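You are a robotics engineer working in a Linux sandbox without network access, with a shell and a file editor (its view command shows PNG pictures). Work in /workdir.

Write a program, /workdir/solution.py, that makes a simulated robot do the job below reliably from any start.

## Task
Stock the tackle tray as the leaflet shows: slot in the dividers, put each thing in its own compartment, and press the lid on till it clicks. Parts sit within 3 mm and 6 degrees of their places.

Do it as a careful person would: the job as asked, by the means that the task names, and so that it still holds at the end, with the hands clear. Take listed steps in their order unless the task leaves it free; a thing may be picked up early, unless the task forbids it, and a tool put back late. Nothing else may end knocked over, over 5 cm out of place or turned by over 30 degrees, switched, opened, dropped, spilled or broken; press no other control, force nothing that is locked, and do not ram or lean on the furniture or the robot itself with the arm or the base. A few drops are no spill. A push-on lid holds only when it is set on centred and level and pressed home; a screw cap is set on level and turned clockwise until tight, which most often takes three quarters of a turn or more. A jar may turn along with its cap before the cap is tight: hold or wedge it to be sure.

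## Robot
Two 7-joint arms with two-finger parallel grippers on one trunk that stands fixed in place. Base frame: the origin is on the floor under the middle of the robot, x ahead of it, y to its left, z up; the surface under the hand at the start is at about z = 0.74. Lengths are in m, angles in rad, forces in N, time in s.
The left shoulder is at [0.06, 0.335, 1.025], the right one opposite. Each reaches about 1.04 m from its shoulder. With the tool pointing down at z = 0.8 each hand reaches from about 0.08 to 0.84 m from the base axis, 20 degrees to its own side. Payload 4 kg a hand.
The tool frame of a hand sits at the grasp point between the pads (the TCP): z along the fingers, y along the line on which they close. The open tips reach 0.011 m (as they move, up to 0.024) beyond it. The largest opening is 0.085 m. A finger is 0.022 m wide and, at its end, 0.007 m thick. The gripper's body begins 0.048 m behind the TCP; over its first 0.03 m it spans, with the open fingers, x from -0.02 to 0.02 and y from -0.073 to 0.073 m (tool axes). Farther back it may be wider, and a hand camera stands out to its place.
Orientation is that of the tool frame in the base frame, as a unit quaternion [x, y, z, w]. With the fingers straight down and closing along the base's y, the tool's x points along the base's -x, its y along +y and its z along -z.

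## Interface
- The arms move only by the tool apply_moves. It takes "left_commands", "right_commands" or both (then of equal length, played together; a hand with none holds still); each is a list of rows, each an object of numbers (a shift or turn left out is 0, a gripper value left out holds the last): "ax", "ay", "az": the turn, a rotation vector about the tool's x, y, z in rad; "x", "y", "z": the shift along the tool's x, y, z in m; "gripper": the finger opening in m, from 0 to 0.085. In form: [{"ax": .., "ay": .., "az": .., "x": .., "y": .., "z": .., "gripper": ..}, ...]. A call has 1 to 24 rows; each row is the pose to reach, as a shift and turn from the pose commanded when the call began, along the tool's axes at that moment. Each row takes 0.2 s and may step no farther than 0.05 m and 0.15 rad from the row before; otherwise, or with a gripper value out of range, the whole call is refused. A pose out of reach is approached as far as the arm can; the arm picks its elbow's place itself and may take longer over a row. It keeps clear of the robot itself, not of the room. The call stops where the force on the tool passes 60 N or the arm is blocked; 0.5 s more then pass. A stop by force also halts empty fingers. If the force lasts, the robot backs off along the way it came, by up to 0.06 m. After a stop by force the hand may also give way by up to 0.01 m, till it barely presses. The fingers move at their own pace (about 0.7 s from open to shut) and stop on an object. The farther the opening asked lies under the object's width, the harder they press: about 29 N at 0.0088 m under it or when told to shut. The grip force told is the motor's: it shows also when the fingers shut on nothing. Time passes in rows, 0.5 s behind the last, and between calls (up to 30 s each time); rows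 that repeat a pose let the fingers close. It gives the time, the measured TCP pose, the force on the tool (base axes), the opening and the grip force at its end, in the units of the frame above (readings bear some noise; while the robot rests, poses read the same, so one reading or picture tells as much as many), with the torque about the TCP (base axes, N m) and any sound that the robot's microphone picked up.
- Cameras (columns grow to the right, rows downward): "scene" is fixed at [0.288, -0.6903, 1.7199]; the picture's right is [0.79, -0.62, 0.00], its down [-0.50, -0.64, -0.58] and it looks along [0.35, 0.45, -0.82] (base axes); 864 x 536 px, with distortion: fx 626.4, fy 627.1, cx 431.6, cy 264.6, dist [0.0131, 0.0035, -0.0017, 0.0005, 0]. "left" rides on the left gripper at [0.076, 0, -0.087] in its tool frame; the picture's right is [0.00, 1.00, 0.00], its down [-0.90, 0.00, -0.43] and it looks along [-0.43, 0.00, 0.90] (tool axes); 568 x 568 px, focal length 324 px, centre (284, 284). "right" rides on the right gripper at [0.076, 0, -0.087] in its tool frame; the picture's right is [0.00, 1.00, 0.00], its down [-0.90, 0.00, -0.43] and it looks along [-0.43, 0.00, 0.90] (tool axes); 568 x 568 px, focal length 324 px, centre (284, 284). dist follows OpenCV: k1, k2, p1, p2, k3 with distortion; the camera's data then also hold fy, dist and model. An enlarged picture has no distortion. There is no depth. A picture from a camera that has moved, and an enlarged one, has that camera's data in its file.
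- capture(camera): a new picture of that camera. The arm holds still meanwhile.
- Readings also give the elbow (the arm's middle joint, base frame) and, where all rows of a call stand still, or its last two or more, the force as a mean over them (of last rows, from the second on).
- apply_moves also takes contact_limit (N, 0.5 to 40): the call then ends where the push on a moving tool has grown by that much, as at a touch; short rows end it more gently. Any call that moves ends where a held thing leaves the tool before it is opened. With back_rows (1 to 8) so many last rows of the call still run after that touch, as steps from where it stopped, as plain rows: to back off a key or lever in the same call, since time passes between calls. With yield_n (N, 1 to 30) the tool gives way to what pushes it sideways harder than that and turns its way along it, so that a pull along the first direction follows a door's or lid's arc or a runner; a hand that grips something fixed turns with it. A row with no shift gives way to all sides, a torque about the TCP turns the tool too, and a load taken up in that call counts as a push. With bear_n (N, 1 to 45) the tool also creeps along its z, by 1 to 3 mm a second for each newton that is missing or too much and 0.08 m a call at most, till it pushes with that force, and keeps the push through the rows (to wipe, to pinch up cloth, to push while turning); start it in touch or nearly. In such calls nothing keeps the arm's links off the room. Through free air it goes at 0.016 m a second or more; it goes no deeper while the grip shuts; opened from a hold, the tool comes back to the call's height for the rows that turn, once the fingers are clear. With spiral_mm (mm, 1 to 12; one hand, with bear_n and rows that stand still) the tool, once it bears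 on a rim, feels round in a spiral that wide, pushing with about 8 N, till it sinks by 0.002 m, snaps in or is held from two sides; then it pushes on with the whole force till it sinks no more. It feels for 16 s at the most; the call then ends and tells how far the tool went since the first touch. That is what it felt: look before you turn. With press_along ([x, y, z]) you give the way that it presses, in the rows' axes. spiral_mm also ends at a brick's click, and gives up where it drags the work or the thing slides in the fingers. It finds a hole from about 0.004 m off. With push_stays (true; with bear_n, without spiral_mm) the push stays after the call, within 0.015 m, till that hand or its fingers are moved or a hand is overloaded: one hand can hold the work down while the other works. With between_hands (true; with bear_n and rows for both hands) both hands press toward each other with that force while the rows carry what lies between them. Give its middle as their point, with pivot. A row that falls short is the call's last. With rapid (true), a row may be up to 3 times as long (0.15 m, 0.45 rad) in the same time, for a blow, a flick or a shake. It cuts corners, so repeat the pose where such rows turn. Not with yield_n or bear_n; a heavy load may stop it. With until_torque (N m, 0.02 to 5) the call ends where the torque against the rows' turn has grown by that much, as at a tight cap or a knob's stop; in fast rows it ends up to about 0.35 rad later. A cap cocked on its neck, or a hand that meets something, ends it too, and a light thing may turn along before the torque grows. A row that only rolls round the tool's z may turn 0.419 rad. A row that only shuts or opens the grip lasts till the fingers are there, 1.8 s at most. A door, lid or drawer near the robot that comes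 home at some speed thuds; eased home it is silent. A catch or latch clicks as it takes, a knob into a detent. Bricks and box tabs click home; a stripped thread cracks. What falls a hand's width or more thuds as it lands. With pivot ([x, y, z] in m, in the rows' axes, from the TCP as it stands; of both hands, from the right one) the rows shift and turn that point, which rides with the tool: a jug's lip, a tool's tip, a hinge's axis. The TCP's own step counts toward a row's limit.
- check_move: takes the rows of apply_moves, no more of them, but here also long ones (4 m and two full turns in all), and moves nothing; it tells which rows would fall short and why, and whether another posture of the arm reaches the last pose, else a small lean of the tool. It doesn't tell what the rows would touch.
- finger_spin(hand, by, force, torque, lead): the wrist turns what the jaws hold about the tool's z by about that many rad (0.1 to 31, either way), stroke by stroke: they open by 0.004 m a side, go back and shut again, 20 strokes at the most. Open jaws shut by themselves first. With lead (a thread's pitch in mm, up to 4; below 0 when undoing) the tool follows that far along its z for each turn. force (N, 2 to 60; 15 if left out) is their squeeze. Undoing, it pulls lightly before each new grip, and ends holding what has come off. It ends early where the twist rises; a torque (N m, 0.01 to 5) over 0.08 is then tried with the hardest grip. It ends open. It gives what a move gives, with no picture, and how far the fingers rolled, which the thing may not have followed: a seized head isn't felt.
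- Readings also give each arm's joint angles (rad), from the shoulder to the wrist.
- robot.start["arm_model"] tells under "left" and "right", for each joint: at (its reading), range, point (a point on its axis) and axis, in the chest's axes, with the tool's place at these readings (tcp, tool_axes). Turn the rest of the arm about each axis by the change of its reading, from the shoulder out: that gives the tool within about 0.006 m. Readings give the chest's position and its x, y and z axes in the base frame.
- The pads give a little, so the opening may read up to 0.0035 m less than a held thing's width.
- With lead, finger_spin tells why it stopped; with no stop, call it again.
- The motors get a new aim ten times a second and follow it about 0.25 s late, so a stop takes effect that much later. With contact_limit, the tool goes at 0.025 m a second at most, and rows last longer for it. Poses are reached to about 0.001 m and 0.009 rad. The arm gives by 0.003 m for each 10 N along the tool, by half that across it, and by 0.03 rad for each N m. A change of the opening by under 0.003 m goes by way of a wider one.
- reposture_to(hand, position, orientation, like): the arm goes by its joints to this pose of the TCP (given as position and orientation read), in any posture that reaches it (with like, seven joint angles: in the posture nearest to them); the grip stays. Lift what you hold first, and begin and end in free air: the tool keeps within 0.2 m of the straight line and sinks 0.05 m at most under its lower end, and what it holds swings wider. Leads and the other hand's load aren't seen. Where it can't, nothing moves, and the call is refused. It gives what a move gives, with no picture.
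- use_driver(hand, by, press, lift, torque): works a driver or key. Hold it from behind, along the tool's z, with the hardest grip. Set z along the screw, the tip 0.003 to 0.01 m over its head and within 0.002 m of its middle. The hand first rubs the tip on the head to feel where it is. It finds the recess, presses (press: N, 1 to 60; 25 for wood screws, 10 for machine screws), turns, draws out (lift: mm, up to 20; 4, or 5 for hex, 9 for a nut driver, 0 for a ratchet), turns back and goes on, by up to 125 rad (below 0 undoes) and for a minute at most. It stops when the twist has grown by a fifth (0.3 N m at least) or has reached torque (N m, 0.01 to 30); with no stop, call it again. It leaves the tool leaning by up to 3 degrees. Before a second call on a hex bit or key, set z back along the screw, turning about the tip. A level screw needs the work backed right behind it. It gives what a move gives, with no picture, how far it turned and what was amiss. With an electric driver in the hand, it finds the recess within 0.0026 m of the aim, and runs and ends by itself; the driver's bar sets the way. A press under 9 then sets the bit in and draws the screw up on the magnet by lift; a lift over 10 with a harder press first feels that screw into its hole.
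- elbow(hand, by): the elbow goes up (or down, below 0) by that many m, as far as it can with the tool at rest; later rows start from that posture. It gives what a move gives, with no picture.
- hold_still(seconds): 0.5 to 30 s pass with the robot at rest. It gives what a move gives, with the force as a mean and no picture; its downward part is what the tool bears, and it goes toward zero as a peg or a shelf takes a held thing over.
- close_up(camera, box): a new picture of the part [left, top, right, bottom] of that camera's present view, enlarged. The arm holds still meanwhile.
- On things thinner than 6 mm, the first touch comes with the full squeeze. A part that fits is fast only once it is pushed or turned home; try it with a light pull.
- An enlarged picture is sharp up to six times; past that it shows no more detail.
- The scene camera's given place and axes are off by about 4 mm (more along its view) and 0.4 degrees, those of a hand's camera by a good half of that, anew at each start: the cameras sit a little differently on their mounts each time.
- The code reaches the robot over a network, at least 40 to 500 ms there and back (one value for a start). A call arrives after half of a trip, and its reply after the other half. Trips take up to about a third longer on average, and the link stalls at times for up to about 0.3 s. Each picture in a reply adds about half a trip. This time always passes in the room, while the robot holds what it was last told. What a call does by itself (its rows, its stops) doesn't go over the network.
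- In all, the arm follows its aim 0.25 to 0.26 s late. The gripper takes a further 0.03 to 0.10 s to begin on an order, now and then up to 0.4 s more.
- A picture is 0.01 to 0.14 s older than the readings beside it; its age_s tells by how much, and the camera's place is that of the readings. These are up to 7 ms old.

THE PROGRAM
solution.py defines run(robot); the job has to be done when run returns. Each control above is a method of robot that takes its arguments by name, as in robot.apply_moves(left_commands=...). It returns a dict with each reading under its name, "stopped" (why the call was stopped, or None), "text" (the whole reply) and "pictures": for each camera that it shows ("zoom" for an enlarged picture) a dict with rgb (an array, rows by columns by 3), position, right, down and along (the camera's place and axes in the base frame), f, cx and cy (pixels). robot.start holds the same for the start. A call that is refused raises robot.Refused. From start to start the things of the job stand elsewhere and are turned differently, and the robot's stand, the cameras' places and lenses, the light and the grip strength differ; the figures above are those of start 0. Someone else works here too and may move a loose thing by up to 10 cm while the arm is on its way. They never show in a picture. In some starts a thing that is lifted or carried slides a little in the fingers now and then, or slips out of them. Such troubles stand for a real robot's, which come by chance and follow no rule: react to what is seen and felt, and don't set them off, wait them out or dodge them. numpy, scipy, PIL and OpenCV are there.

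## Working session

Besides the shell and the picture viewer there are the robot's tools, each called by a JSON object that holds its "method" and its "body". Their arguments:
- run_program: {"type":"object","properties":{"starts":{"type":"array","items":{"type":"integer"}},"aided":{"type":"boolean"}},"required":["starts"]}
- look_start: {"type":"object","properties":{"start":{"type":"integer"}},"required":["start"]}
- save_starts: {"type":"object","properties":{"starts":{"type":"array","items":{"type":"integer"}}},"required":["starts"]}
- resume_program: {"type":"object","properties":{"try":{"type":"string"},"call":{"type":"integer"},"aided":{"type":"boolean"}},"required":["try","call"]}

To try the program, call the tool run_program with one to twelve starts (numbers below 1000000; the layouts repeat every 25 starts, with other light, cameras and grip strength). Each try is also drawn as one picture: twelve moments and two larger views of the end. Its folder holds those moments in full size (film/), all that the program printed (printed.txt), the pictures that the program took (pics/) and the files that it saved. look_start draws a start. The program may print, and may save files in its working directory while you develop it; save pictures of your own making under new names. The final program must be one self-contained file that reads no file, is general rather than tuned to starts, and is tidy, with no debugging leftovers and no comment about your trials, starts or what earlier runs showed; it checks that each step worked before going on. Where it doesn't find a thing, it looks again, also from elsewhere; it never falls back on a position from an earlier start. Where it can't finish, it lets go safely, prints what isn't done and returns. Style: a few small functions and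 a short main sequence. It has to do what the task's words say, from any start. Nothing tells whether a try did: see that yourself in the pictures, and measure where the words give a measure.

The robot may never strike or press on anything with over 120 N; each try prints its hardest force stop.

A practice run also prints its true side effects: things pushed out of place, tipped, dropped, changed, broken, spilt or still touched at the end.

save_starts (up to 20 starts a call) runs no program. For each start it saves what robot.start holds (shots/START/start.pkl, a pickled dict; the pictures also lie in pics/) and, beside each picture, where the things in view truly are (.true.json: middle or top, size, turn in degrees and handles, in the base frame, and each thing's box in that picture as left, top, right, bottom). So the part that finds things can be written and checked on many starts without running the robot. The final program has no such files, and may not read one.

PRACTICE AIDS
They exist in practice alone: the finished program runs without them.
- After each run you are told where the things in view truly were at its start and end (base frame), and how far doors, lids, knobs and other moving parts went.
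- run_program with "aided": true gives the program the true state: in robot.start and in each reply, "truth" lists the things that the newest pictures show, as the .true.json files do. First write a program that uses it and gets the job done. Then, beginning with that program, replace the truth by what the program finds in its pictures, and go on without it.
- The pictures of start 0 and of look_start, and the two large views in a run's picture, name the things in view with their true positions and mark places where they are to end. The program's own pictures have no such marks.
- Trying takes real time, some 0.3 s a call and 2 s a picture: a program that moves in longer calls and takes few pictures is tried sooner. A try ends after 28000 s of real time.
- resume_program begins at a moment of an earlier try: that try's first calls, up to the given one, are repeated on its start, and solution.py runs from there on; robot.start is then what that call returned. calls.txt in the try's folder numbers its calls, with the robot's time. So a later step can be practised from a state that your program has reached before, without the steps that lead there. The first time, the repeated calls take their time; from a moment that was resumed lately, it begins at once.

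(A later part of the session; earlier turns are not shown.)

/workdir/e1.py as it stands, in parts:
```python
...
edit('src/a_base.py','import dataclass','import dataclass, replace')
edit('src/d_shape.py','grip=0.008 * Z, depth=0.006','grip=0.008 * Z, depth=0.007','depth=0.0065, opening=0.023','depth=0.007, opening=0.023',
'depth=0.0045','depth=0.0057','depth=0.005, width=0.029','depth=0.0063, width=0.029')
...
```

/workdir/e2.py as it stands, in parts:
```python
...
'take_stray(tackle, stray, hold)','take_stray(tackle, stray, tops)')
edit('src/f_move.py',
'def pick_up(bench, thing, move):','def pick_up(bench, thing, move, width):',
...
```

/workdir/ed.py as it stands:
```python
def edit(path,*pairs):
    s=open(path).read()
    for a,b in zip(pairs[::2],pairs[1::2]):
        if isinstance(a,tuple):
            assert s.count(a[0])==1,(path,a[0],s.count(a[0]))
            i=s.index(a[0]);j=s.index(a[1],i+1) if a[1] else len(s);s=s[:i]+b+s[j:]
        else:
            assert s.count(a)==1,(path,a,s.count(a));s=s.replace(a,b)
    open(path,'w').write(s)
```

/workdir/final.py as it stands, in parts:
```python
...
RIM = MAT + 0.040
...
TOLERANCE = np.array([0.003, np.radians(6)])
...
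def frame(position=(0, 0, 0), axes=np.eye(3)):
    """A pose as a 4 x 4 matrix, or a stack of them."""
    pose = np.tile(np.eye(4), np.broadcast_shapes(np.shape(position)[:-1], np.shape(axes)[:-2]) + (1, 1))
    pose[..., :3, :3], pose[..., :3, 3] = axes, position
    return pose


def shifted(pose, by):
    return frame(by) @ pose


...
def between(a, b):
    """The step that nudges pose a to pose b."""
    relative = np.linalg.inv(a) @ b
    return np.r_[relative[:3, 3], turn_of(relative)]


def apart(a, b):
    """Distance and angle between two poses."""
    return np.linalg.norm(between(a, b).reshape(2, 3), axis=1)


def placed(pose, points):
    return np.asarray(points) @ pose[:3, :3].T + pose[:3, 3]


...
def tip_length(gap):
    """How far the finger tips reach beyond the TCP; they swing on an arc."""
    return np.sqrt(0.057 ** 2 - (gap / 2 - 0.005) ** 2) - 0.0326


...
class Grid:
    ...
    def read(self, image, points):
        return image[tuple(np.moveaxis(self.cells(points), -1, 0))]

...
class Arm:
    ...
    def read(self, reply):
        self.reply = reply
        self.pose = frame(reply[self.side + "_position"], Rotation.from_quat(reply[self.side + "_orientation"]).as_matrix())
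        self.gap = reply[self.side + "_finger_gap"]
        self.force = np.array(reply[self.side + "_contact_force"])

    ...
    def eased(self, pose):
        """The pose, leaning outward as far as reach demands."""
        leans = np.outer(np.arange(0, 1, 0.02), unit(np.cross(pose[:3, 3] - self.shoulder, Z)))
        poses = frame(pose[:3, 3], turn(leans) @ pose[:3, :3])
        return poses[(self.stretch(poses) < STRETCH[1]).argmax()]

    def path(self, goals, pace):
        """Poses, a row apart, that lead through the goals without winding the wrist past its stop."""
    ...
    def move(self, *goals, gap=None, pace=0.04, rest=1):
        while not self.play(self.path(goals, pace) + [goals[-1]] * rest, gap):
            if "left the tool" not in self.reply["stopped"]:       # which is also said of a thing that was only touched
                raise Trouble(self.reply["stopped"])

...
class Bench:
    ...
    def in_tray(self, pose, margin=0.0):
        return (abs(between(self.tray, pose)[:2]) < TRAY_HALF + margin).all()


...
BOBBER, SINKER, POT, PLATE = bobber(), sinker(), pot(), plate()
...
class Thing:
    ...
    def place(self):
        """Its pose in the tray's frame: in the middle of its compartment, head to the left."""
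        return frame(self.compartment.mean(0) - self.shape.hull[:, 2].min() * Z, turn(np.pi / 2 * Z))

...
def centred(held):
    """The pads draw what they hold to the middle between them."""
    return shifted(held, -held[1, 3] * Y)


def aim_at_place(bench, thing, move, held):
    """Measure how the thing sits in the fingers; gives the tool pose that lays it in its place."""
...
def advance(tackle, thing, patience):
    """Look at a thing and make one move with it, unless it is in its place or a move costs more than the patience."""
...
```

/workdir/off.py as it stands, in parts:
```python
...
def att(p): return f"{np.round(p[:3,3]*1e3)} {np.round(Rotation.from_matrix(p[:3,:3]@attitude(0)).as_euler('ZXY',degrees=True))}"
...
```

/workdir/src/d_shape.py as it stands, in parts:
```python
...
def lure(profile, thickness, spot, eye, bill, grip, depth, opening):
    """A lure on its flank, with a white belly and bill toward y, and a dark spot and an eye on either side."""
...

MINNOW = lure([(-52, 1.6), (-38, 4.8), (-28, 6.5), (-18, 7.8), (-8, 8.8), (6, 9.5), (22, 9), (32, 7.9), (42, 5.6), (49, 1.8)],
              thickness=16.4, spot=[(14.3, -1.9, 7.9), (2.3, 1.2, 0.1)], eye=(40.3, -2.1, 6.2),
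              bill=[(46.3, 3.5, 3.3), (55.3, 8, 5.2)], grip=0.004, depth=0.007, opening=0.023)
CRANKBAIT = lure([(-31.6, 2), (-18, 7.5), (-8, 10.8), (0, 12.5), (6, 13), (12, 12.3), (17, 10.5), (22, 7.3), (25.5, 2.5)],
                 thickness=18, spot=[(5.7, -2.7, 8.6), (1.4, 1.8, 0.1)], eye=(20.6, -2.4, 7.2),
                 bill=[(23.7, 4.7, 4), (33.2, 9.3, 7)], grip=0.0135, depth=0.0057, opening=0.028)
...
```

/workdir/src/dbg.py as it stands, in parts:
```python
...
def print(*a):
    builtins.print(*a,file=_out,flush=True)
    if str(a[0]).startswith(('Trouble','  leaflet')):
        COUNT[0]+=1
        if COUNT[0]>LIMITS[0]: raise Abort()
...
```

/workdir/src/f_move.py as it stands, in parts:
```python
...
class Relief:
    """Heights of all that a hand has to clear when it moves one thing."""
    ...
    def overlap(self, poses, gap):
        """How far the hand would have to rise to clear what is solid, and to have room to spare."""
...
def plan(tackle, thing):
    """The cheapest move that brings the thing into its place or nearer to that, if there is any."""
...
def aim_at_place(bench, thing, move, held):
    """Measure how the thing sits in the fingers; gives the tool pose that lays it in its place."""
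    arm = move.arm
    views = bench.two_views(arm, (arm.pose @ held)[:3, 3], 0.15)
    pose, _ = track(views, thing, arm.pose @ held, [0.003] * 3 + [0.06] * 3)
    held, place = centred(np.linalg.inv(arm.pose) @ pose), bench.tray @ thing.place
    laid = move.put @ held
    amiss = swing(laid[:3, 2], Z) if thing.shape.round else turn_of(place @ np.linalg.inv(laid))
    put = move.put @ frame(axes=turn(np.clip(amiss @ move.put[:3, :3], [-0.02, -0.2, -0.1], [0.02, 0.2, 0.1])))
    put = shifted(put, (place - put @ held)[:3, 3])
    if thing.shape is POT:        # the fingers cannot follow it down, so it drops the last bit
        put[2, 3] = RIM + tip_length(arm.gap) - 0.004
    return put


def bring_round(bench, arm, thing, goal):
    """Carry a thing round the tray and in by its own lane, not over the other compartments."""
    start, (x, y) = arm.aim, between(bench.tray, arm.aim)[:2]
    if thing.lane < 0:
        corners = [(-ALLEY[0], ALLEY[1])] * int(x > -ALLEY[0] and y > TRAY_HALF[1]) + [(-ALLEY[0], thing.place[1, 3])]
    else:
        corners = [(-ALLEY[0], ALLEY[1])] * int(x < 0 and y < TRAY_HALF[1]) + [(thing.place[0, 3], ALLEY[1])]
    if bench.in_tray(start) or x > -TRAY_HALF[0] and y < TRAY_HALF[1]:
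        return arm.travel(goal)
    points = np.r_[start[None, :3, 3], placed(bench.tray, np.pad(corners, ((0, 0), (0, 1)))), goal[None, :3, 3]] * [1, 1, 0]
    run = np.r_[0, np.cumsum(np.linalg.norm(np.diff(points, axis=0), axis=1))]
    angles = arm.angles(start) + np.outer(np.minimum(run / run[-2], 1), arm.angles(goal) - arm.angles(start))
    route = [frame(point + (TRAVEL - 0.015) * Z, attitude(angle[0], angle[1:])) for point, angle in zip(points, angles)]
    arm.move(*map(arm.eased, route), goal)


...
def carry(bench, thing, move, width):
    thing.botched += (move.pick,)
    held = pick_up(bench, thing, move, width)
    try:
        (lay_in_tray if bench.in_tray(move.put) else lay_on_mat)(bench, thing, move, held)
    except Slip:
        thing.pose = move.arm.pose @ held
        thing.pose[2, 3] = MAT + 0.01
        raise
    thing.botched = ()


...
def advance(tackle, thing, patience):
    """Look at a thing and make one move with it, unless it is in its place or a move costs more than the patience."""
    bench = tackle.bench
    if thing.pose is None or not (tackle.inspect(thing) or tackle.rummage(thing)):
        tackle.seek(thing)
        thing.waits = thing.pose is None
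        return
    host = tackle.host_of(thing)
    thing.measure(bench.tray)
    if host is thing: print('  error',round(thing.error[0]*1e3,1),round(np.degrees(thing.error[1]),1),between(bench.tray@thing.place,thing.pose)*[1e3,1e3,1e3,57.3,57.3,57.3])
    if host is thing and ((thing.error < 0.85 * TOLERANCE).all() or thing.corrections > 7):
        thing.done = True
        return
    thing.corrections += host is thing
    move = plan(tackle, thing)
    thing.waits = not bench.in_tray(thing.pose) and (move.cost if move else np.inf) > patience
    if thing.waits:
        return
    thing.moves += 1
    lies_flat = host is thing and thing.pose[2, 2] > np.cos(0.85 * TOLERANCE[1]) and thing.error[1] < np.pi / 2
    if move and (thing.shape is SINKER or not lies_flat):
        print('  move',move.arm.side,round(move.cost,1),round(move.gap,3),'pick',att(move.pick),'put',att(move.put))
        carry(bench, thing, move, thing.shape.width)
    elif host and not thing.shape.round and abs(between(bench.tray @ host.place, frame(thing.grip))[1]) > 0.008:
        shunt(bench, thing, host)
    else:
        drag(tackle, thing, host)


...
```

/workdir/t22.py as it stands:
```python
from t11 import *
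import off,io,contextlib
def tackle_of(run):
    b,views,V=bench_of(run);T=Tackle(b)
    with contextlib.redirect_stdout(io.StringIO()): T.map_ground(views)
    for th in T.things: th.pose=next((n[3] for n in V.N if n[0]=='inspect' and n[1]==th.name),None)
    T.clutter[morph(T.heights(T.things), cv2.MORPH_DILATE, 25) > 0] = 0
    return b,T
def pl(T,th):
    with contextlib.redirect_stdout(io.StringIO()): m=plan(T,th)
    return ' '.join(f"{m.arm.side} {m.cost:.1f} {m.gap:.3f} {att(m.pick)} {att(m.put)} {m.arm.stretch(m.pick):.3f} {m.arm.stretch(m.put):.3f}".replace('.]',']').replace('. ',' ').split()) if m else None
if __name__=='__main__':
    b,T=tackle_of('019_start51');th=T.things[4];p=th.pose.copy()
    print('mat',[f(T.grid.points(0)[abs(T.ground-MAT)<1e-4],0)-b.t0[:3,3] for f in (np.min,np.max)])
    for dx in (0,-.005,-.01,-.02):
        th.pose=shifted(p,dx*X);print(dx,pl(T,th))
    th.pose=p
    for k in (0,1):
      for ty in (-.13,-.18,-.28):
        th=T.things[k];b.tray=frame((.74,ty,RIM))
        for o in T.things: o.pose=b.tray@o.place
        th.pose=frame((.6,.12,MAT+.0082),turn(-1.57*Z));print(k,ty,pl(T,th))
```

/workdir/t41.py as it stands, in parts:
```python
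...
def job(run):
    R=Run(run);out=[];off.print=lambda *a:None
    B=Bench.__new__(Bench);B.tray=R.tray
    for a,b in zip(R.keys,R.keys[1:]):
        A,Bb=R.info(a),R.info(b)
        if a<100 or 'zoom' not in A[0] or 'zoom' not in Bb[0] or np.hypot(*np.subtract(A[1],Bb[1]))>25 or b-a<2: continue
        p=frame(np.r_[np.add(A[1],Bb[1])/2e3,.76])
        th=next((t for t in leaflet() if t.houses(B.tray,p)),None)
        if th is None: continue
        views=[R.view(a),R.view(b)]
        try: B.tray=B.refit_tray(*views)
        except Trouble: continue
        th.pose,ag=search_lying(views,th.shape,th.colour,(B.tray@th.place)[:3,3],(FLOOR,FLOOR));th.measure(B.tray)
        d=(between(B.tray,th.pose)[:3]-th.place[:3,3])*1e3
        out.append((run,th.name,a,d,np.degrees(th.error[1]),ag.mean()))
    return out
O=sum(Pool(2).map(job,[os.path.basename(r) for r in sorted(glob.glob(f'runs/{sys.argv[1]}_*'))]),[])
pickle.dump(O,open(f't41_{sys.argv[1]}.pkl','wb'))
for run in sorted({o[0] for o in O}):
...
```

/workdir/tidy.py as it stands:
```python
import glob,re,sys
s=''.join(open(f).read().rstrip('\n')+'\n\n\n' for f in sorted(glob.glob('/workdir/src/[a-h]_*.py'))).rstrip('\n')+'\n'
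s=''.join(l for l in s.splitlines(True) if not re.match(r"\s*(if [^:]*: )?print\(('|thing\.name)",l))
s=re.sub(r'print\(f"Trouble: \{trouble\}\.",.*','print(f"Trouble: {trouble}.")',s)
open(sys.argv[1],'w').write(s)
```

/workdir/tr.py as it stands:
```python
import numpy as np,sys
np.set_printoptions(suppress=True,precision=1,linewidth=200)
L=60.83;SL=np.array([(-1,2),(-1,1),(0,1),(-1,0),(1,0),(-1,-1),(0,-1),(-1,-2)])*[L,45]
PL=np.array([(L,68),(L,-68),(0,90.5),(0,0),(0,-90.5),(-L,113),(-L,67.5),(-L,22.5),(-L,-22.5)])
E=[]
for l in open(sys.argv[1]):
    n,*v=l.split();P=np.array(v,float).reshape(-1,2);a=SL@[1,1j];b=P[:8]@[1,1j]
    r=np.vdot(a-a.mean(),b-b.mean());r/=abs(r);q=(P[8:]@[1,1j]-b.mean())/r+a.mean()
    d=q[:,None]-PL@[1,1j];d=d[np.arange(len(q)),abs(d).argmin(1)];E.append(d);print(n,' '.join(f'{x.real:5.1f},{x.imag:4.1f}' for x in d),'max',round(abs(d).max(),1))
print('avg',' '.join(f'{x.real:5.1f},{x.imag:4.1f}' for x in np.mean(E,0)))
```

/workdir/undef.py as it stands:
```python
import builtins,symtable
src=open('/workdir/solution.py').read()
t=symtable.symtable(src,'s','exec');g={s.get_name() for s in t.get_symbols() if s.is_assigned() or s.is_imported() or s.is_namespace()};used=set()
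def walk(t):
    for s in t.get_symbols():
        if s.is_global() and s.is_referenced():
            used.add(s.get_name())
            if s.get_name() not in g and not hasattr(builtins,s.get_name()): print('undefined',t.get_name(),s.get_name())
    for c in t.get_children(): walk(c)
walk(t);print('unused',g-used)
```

View /workdir/view/a.jpg

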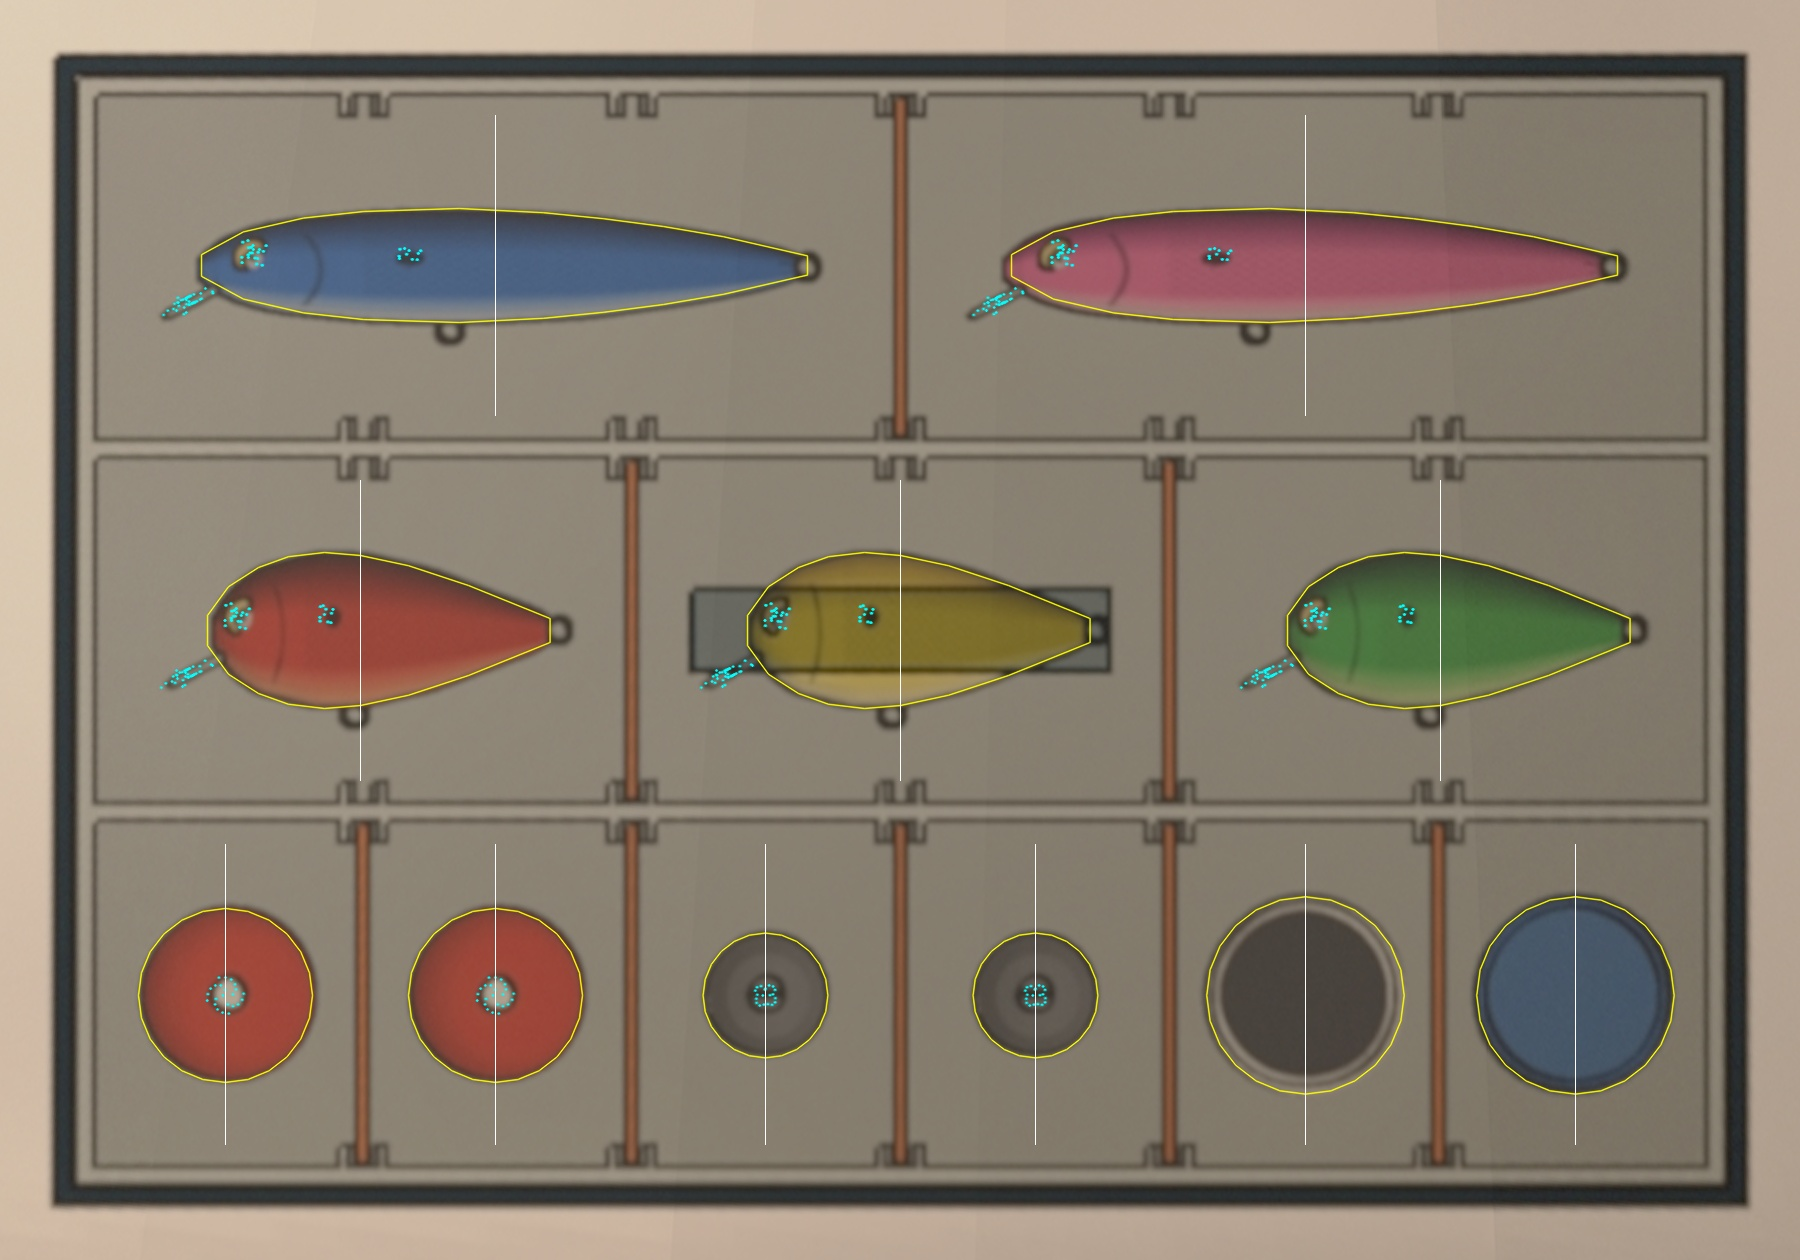

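```bash
cd /workdir && python - <<'E'
from ed import edit
edit('src/d_shape.py',
'''MINNOW = lure([(-52, 1.6), (-38, 4.8), (-28, 6.5), (-18, 7.8), (-8, 8.8), (6, 9.5), (22, 9), (32, 7.9), (42, 5.6), (49, 1.8)],
              thickness=16.4, spot=[(14.3, -1.9, 7.9), (2.3, 1.2, 0.1)], eye=(40.3, -2.1, 6.2),
              bill=[(46.3, 3.5, 3.3), (55.3, 8, 5.2)], grip=0.004, depth=0.007, opening=0.023)
''','''MINNOW = lure([(-51, 1.6), (-37, 4.8), (-27, 6.5), (-17, 7.8), (-7, 8.8), (7, 9.5), (23, 9), (33, 7.9), (43, 5.6), (50, 1.8)],
              thickness=16.4, spot=[(15, -1.9, 7.9), (2.3, 1.2, 0.1)], eye=(41.3, -2.1, 6.2),
              bill=[(47.3, 3.5, 3.3), (56.3, 8, 5.2)], grip=0.0045, depth=0.007, opening=0.023)
''')
edit('src/f_move.py',
'''        put[2, 3] = RIM + tip_length(arm.gap) - 0.004
''','''        put[2, 3] = RIM + tip_length(arm.gap) - 0.004
    if thing.shape is CRANKBAIT:  # the backs of the fingers have to pass the ribs of the unused slot
        ahead = (placed(put, np.outer((-0.012, 0.016), Z)) - place[:3, 3]) @ place[:3, 0]
        put = shifted(put, np.clip(0.0125 - ahead.min(), 0, 0.008) * place[:3, 0])
''',
'''def bring_round(''','''def lift_inward(bench, arm):
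    """Lift a thing that was taken near the table's edge up and away from that edge."""
    inward = min(-0.16 - between(bench.tray, arm.aim)[0], 0.05)
    if inward > 0.015:
        up = shifted(arm.aim, 0.027 * Z)
        arm.move(up, arm.eased(shifted(up, inward * (X + Z))), pace=0.025, rest=0)


def bring_round(''',
'''    try:
        (lay_in_tray''','''    try:
        lift_inward(bench, move.arm)
        (lay_in_tray''',
'''    if host is thing and ((thing.error < 0.85 * TOLERANCE).all() or thing.corrections > 7):
''','''    allowed = TOLERANCE * (0.65 if thing.corrections < 4 else 0.85, 0.85)
    if host is thing and ((thing.error < allowed).all() or thing.corrections > 7):
''',
'np.cos(0.85 * TOLERANCE[1])','np.cos(allowed[1])')
E
sed -i 's/^PL=.*/PL=np.array([(L,70.5),(L,-64.5),(0,91),(0,1),(0,-89),(-L,112.5),(-L,67.5),(-L,22.5),(-L,-22.5)])/' tr.py; python tr.py tr48.txt
sed -i 's/        if th is None: continue/        if th is None or sys.argv[2:] and sys.argv[2] not in th.name: continue/; s/^pickle.dump(O/if not sys.argv[2:]: pickle.dump(O/' t41.py; python t41.py 048 minnow | sed 's/| redc.*//'
```

```text
279   1.8,-3.0  -1.3,-2.0  -0.1,-1.0  -0.9, 1.0   0.3,-0.0   0.9, 0.0   0.5, 1.0  -1.3, 0.0 max 3.5
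280  -0.7,-2.5  -0.7,-2.5   0.1,-1.0   1.1, 0.0   0.1, 0.0  -0.1, 1.5  -0.1,-1.5  -0.1,-0.5 max 2.6
282   0.6,-2.5   0.2,-1.5  -0.0,-0.1   0.7,-0.1  -0.6, 0.8   1.4, 0.2   1.2,-0.8   0.1, 0.2 max 2.5
283  -1.6,-1.7  -0.4,-1.7  -0.8,-0.3   0.3, 0.7   0.5, 0.7  -1.0,-0.9  -0.1, 0.1   1.2, 0.1 max 2.4
284   0.2,-1.7  -1.5,-1.7   1.0,-0.3  -0.8,-0.3   0.4,-0.3   2.8, 1.1   1.9, 1.1   0.1, 0.1 max 3.0
285   0.9,-1.4  -0.1,-0.5   0.6,-1.4   0.2,-0.4   0.9, 0.6  -0.4,-1.4   0.2,-0.3   0.2,-0.3 max 1.7
286   1.0,-0.7   1.3,-2.7   1.0,-0.5  -0.0, 0.5  -0.1,-0.5   0.1, 0.7   0.6,-0.3   0.5,-0.3 max 3.0
287  -2.9,-0.2   0.7,-1.2  -0.7,-0.6   0.7,-0.7   0.2, 0.3   0.7,-0.1  -0.5, 0.9  -0.1,-0.1 max 2.9
288  -0.3,-1.3  -0.2,-2.3   0.6,-0.9  -0.4, 0.1   0.6, 1.1   0.4,-0.4  -0.6, 0.6  -0.6,-0.4 max 2.4
289  -0.7,-1.3  -0.6,-1.3   0.3,-0.5  -1.3, 0.6  -2.9, 0.6  -0.0, 0.5  -0.7,-0.5  -0.3, 0.5 max 2.9
290   1.3,-1.5   0.8,-1.5   0.4,-0.3  -0.6, 0.7   0.3, 0.6  -0.6,-0.1  -0.1, 0.8   0.4,-1.2 max 2.0
avg  -0.0,-1.6  -0.2,-1.7   0.2,-0.6  -0.1, 0.2  -0.0, 0.4   0.4, 0.1   0.2, 0.1   0.0,-0.2
280 blum -0.9,-1.3 | pinm -0.4,-1.6 
284 blum -0.6,-0.3 > -0.6,-1.0 | pinm 2.6,-1.4@28 > -1.5,-1.4 > -1.4,-1.1 
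285 blum 0.9,-0.8 > 1.0,-1.0 | pinm -0.4,-1.0 > -0.2,-0.9 
286 blum 0.2,-0.4 > 0.2,-0.7 | pinm 0.3,-3.7 > -0.2,-3.1 
288 blum -0.3,-1.2 > -0.4,-1.2 | pinm 2.7,-2.0@25 > -0.6,-3.3 > -0.5,-3.1 
289 blum -0.5,-1.2@3 | pinm -1.2,-0.5@3 
290 blum 1.1,-1.3 | pinm 0.1,-1.7@3 
```

```bash
cd /workdir && cat > t45.py <<'E'
import glob,re,numpy as np,sys
for f in sorted(glob.glob('runs/0[34]*/out.txt')+glob.glob('runs/05*/out.txt')):
    if sys.argv[1:] and sys.argv[1] not in f: continue
    L=open(f).read().split('\n');name='';last=None;drag=None
    for l in L:
        if l and l[0] not in ' TE':
            n=' '.join(l.split()[:2])
            if n!=name: last=drag=None
            name=n
        if l.startswith('  drag'): drag='drag '+l.split()[2][:6]
        if l.startswith('  move') and last is not None: drag='move'
        if l.startswith('  error'):
            e=np.array(re.findall(r'-?\d+\.?\d*',l),float)
            if last is not None and drag and last[0]<6 and last[1]<8: print(f[5:-8],name,drag,last[[2,3,1]].round(1),'->',e[[2,3,1]].round(1))
            last,drag=e,None
E
python t45.py
```

```text
034_start152 swivel pot drag 0.03 [3.4 2.5 1.6] -> [-0.4  0.1  0.2]
034_start152 second bobber drag 0.07 [ 0.  -2.8  1. ] -> [0.2 0.8 1.2]
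034_start153 split shot drag 0.14 [-3.4  2.3  0. ] -> [0.2 0.  0.7]
034_start155 swivel pot drag -0.03 [ 2.5 -1.3  0.5] -> [-0.4  0.4  0.3]
034_start160 green crankbait drag -0.41 [ 0.8 -3.8  0.3] -> [-0.1 -0.1  0.8]
034_start170 split shot drag -0.07 [ 0.7 -3.6  1.1] -> [-0.8  0.7  0.5]
034_start23 first bobber drag -0.16 [-1.1  3.3  1.2] -> [-0.1  0.3  1.5]
034_start23 split shot drag -0.56 [0.  2.7 0.4] -> [-1.1  0.4  0.3]
036_start212 swivel pot drag -0.05 [-0.7  2.6  0. ] -> [-1.3  1.8  0.2]
036_start213 split shot drag 0.26 [2.2 1.6 0.2] -> [-0.4  0.2  1.1]
036_start213 second bobber drag 0.38 [ 0.  -4.   0.8] -> [ 0.2 -4.4  0.4]
036_start213 second bobber drag 0.14 [ 0.2 -4.4  0.4] -> [-0.3  0.5  1.1]
036_start224 swivel pot drag -0.35 [-2.2  1.2  0.5] -> [-0.5  0.3  0.1]
046_start225 swivel pot drag 0 [2.6 1.  0.5] -> [ 0.2 -0.6  0.1]
046_start228 pink minnow drag 0.0133 [ 3.5 -2.5  6.7] -> [-0.2  0.3  3.2]
046_start235 red crankbait drag 0.0130 [-1.  -5.3  6.5] -> [-0.5  1.4  5.7]
046_start235 red crankbait drag 0.0130 [-0.5  1.4  5.7] -> [-1.1  2.4  0.4]
046_start235 red crankbait drag 0.0182 [-1.1  2.4  0.4] -> [-0.3  0.9  1.8]
046_start242 yellow crankbait drag 0.0182 [-1.8  1.8  0.6] -> [-0.6  0.9  0.1]
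046_start242 blue minnow drag 0.0133 [1.4 4.2 1.1] -> [-0.4  1.2  1.4]
046_start248 pink minnow drag 0.0133 [1.6 2.2 5.6] -> [0.9 0.5 1.3]
047_start251 swivel pot drag 0.0230 [-1.3 -3.2  0.1] -> [-0.1  0.8  0.1]
047_start252 split shot drag 0.0230 [-2.5  1.8  0.5] -> [0.7 1.4 0. ]
047_start253 second bobber drag 0.0203 [-0.6 -4.3  0.4] -> [-0.   0.3  2.2]
047_start253 swivel pot drag 0.0230 [-2.2 -2.9  0.3] -> [-0.6  1.1  0.5]
047_start253 first sinker move [-3.   0.7  1. ] -> [-1.7  0.5  0.2]
047_start253 second sinker move [-3.4 -0.6  0.5] -> [ 0.1 -0.5  0.3]
047_start256 first sinker move [-2.6 -0.8  0.2] -> [1.  0.6 0.6]
047_start258 swivel pot drag 0.0230 [-4.  -4.3  0.2] -> [-0.7 -0.1  0.9]
047_start258 split shot drag 0.0230 [-4.   0.8  0.1] -> [0.1 0.4 0.3]
047_start258 second sinker move [-2.5  4.5  0.9] -> [-2.8  3.3  0.8]
047_start258 second sinker move [-2.8  3.3  0.8] -> [ 0.2 -0.2  0.1]
047_start260 second sinker move [1.6 2.3 2. ] -> [0.6 1.5 0.6]
047_start265 split shot drag 0.0230 [ 5.3 -2.   0.5] -> [-0.3  0.4  0.1]
```

```bash
cd /workdir && python - <<'E'
from ed import edit
edit('src/f_move.py',
'''        lift_inward(bench, move.arm)
''','''        if thing.shape is not PLATE:            # till the dividers are in, they stand in the way
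            lift_inward(bench, move.arm)
''')
E
cat > t46.py <<'E'
from t22 import *
from multiprocessing import Pool
def job(run):
    try: b,T=tackle_of(run)
    except Exception as e: return [f'{run} {e!r}']
    out=[]
    for th in T.things:
        if th.pose is None or between(b.tray,th.pose)[0]>-.16: continue
        with contextlib.redirect_stdout(io.StringIO()): m=plan(T,th)
        if not m: continue
        a=m.arm;a.aim=m.pick;G=[];a.move=lambda *g,**k:G.extend(g);lift_inward(b,a)
        if not G: continue
        P=np.linspace(G[0],G[1],11);r=Relief(T,th);pts=np.array([placed(p@np.linalg.inv(m.pick)@th.pose,th.shape.hull) for p in P])
        hand=10+1.2-1e3*r.overlap(frame(-.01*Z)@P,th.shape.width)[0].max();own=1e3*(pts[...,2]-r.grid.read(r.solid,pts)).min()
        out.append((round(min(hand,own),1),run,th.name,round(between(b.tray,th.pose)[0]*1e3),round(apart(*G)[1],2)))
    return out
runs={int(r.split('start')[1])%25:os.path.basename(r) for r in sorted(glob.glob('runs/021_*')+glob.glob('runs/03[456]_*')) if open(r+'/out.txt').read().count('  error')>9}
O=sum(Pool(2).map(job,runs.values()),[]);print(len(runs),[o for o in O if isinstance(o,str)]);O=sorted(o for o in O if not isinstance(o,str));print(len(O),O[:6],max(o[4] for o in O))
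E
time python t46.py
```

```text
19 ["034_start160 IndexError('list index out of range')"]
49 [(np.float64(11.2), '021_start86', 'first bobber', -246, np.float64(0.0)), (np.float64(11.2), '021_start86', 'red crankbait', -188, np.float64(0.0)), (np.float64(11.2), '021_start86', 'second bobber', -249, np.float64(0.0)), (np.float64(11.2), '034_start152', 'first sinker', -197, np.float64(0.06)), (np.float64(11.2), '034_start152', 'yellow crankbait', -206, np.float64(0.0)), (np.float64(11.2), '034_start153', 'second bobber', -220, np.float64(0.0))] 0.1
real	1m23.952s
user	2m26.911s
sys	0m9.801s
```

```bash
cd /workdir && cat > t47.py <<'E'
from t22 import *
b,T=tackle_of('036_start213');off.print=lambda *a:None
for th in T.things[:5]:
    m=plan(T,th)
    if not m or not b.in_tray(m.put): print(th.name,'staged');continue
    a=m.arm;held=centred(np.linalg.inv(m.pick)@th.pose);a.pose=shifted(m.put,.052*Z);b.two_views=lambda *k:None
    for slide in (0,.003):
        off.track=lambda v,t,e,l:(e@frame(slide*X),1)
        put=aim_at_place(b,th,m,held);print(th.name,round(m.cost,1),slide,att(np.linalg.inv(b.tray)@put),between(b.tray@th.place,put@held@frame(slide*X))[:3]*1e3)
th=T.things[3];T.inspect=lambda t:True;off.drag=lambda *a:print('drag')
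for e in (.0015,.0022):
    th.done=False;th.pose=b.tray@th.place@frame(e*X);advance(T,th,12);print(e,th.done)
E
python t47.py; python tidy.py final.py && cp final.py solution.py && python undef.py && grep -c "print(" solution.py && mkdir -p bak/050 && cp src/*.py final.py bak/050/; diff bak/048/final.py final.py
```

```text
blue minnow 2.0 0 [60. 76. -8.] [90. -3. 12.] [0. 0. 0.]
blue minnow 2.0 0.003 [60. 73. -8.] [90. -3. 12.] [ 0.  0. -0.]
pink minnow staged
red crankbait -0.1 0 [  0. 104.  -9.] [90.  0.  0.] [0. 0. 0.]
red crankbait -0.1 0.003 [  0. 103.  -9.] [90.  0.  0.] [2. 0. 0.]
yellow crankbait staged
green crankbait staged
0.0015 True
drag
0.0022 False
unused {'HANDLE_TOP', 'run', 'ENDS_Y'}
2
1074,1076c1074,1076
< MINNOW = lure([(-52, 1.6), (-38, 4.8), (-28, 6.5), (-18, 7.8), (-8, 8.8), (6, 9.5), (22, 9), (32, 7.9), (42, 5.6), (49, 1.8)],
<               thickness=16.4, spot=[(14.3, -1.9, 7.9), (2.3, 1.2, 0.1)], eye=(40.3, -2.1, 6.2),
<               bill=[(46.3, 3.5, 3.3), (55.3, 8, 5.2)], grip=0.004, depth=0.007, opening=0.023)
---
> MINNOW = lure([(-51, 1.6), (-37, 4.8), (-27, 6.5), (-17, 7.8), (-7, 8.8), (7, 9.5), (23, 9), (33, 7.9), (43, 5.6), (50, 1.8)],
>               thickness=16.4, spot=[(15, -1.9, 7.9), (2.3, 1.2, 0.1)], eye=(41.3, -2.1, 6.2),
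>               bill=[(47.3, 3.5, 3.3), (56.3, 8, 5.2)], grip=0.0045, depth=0.007, opening=0.023)
1647a1648,1650
>     if thing.shape is CRANKBAIT:  # the backs of the fingers have to pass the ribs of the unused slot
>         ahead = (placed(put, np.outer((-0.012, 0.016), Z)) - place[:3, 3]) @ place[:3, 0]
>         put = shifted(put, np.clip(0.0125 - ahead.min(), 0, 0.008) * place[:3, 0])
1650a1654,1661
> def lift_inward(bench, arm):
>     """Lift a thing that was taken near the table's edge up and away from that edge."""
>     inward = min(-0.16 - between(bench.tray, arm.aim)[0], 0.05)
>     if inward > 0.015:
>         up = shifted(arm.aim, 0.027 * Z)
>         arm.move(up, arm.eased(shifted(up, inward * (X + Z))), pace=0.025, rest=0)
> 
> 
1697a1709,1710
>         if thing.shape is not PLATE:            # till the dividers are in, they stand in the way
>             lift_inward(bench, move.arm)
1766c1779,1780
<     if host is thing and ((thing.error < 0.85 * TOLERANCE).all() or thing.corrections > 7):
---
>     allowed = TOLERANCE * (0.65 if thing.corrections < 4 else 0.85, 0.85)
>     if host is thing and ((thing.error < allowed).all() or thing.corrections > 7):
1775c1789
<     lies_flat = host is thing and thing.pose[2, 2] > np.cos(0.85 * TOLERANCE[1]) and thing.error[1] < np.pi / 2
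---
>     lies_flat = host is thing and thing.pose[2, 2] > np.cos(allowed[1]) and thing.error[1] < np.pi / 2
```

```bash
cd /workdir && cmp solution.py final.py && python undef.py; wc solution.py; ls
```

```text
unused {'run', 'HANDLE_TOP', 'ENDS_Y'}
 1943 12225 97878 solution.py
__pycache__
bak
cal22.npy
dr.py
dv.sh
e1.py
e2.py
ed.py
ends.py
final.py
fit0.py
fl.sh
geo0.py
hist.py
lg.sh
lib0.py
mk.sh
mont.py
off.py
pics
pv.py
runs
shots
sm.sh
solution.py
src
start0
t1.py
t10.py
t11.py
t12.py
t13.py
t14.py
t15.py
t16.py
t17.py
t18.pkl
t18.py
t19.py
t2.py
t20.pkl
t20.py
t21.py
t22.py
t23.py
t24.py
t25.py
t26.py
t27.py
t28.py
t29.py
t3.py
t30.py
t31.py
t32.py
t33.pkl
t33.py
t34.py
t35.py
t36.py
t37.pkl
t37.py
t38.py
t39.py
t4.py
t40.py
t41.py
t41_048.pkl
t42.py
t43.py
t44.py
t45.py
t46.py
t47.py
t5.py
t6.py
t7.py
t8.py
t9.py
th.sh
tidy.py
tr.py
tr48.txt
tv.py
undef.py
view
vw.py
```

```bash
cd /workdir && grep -n "def attempt" -A25 solution.py; grep -n "^def run" -A45 solution.py
```

```text
680:    def attempt(self, step, *arguments, tries=4):
681-        """Do a step, recovering and trying again if it fails; tells whether it worked."""
682-        for _ in range(tries):
683-            try:
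684-                if self.upset:
685-                    self.recover()
686-                step(*arguments)
687-                self.upset = False
688-                return True
689-            except (Trouble, self.left.robot.Refused) as trouble:
690-                print(f"Trouble: {trouble}.")
691-                self.upset, self.mishaps = True, self.mishaps + 1
692-        return False
693-
694-    def withdraw(self):
695-        for arm in (self.left, self.right):
696-            arm.put_back()
697-            arm.park()
698-
699-    def in_tray(self, pose, margin=0.0):
700-        return (abs(between(self.tray, pose)[:2]) < TRAY_HALF + margin).all()
701-
702-
703-# ---------------------------------------------------------------- dividers
704-
705-DIVIDER_HALF = np.array([0.02865, 0.001, 0.017])
1939:def run(robot):
1940-    bench = Bench(robot)
1941-    undone = do_job(bench)
1942-    bench.attempt(bench.withdraw)
1943-    print(f"Not done: {undone}." if undone else "The tray is stocked and its lid has clicked on.")
```

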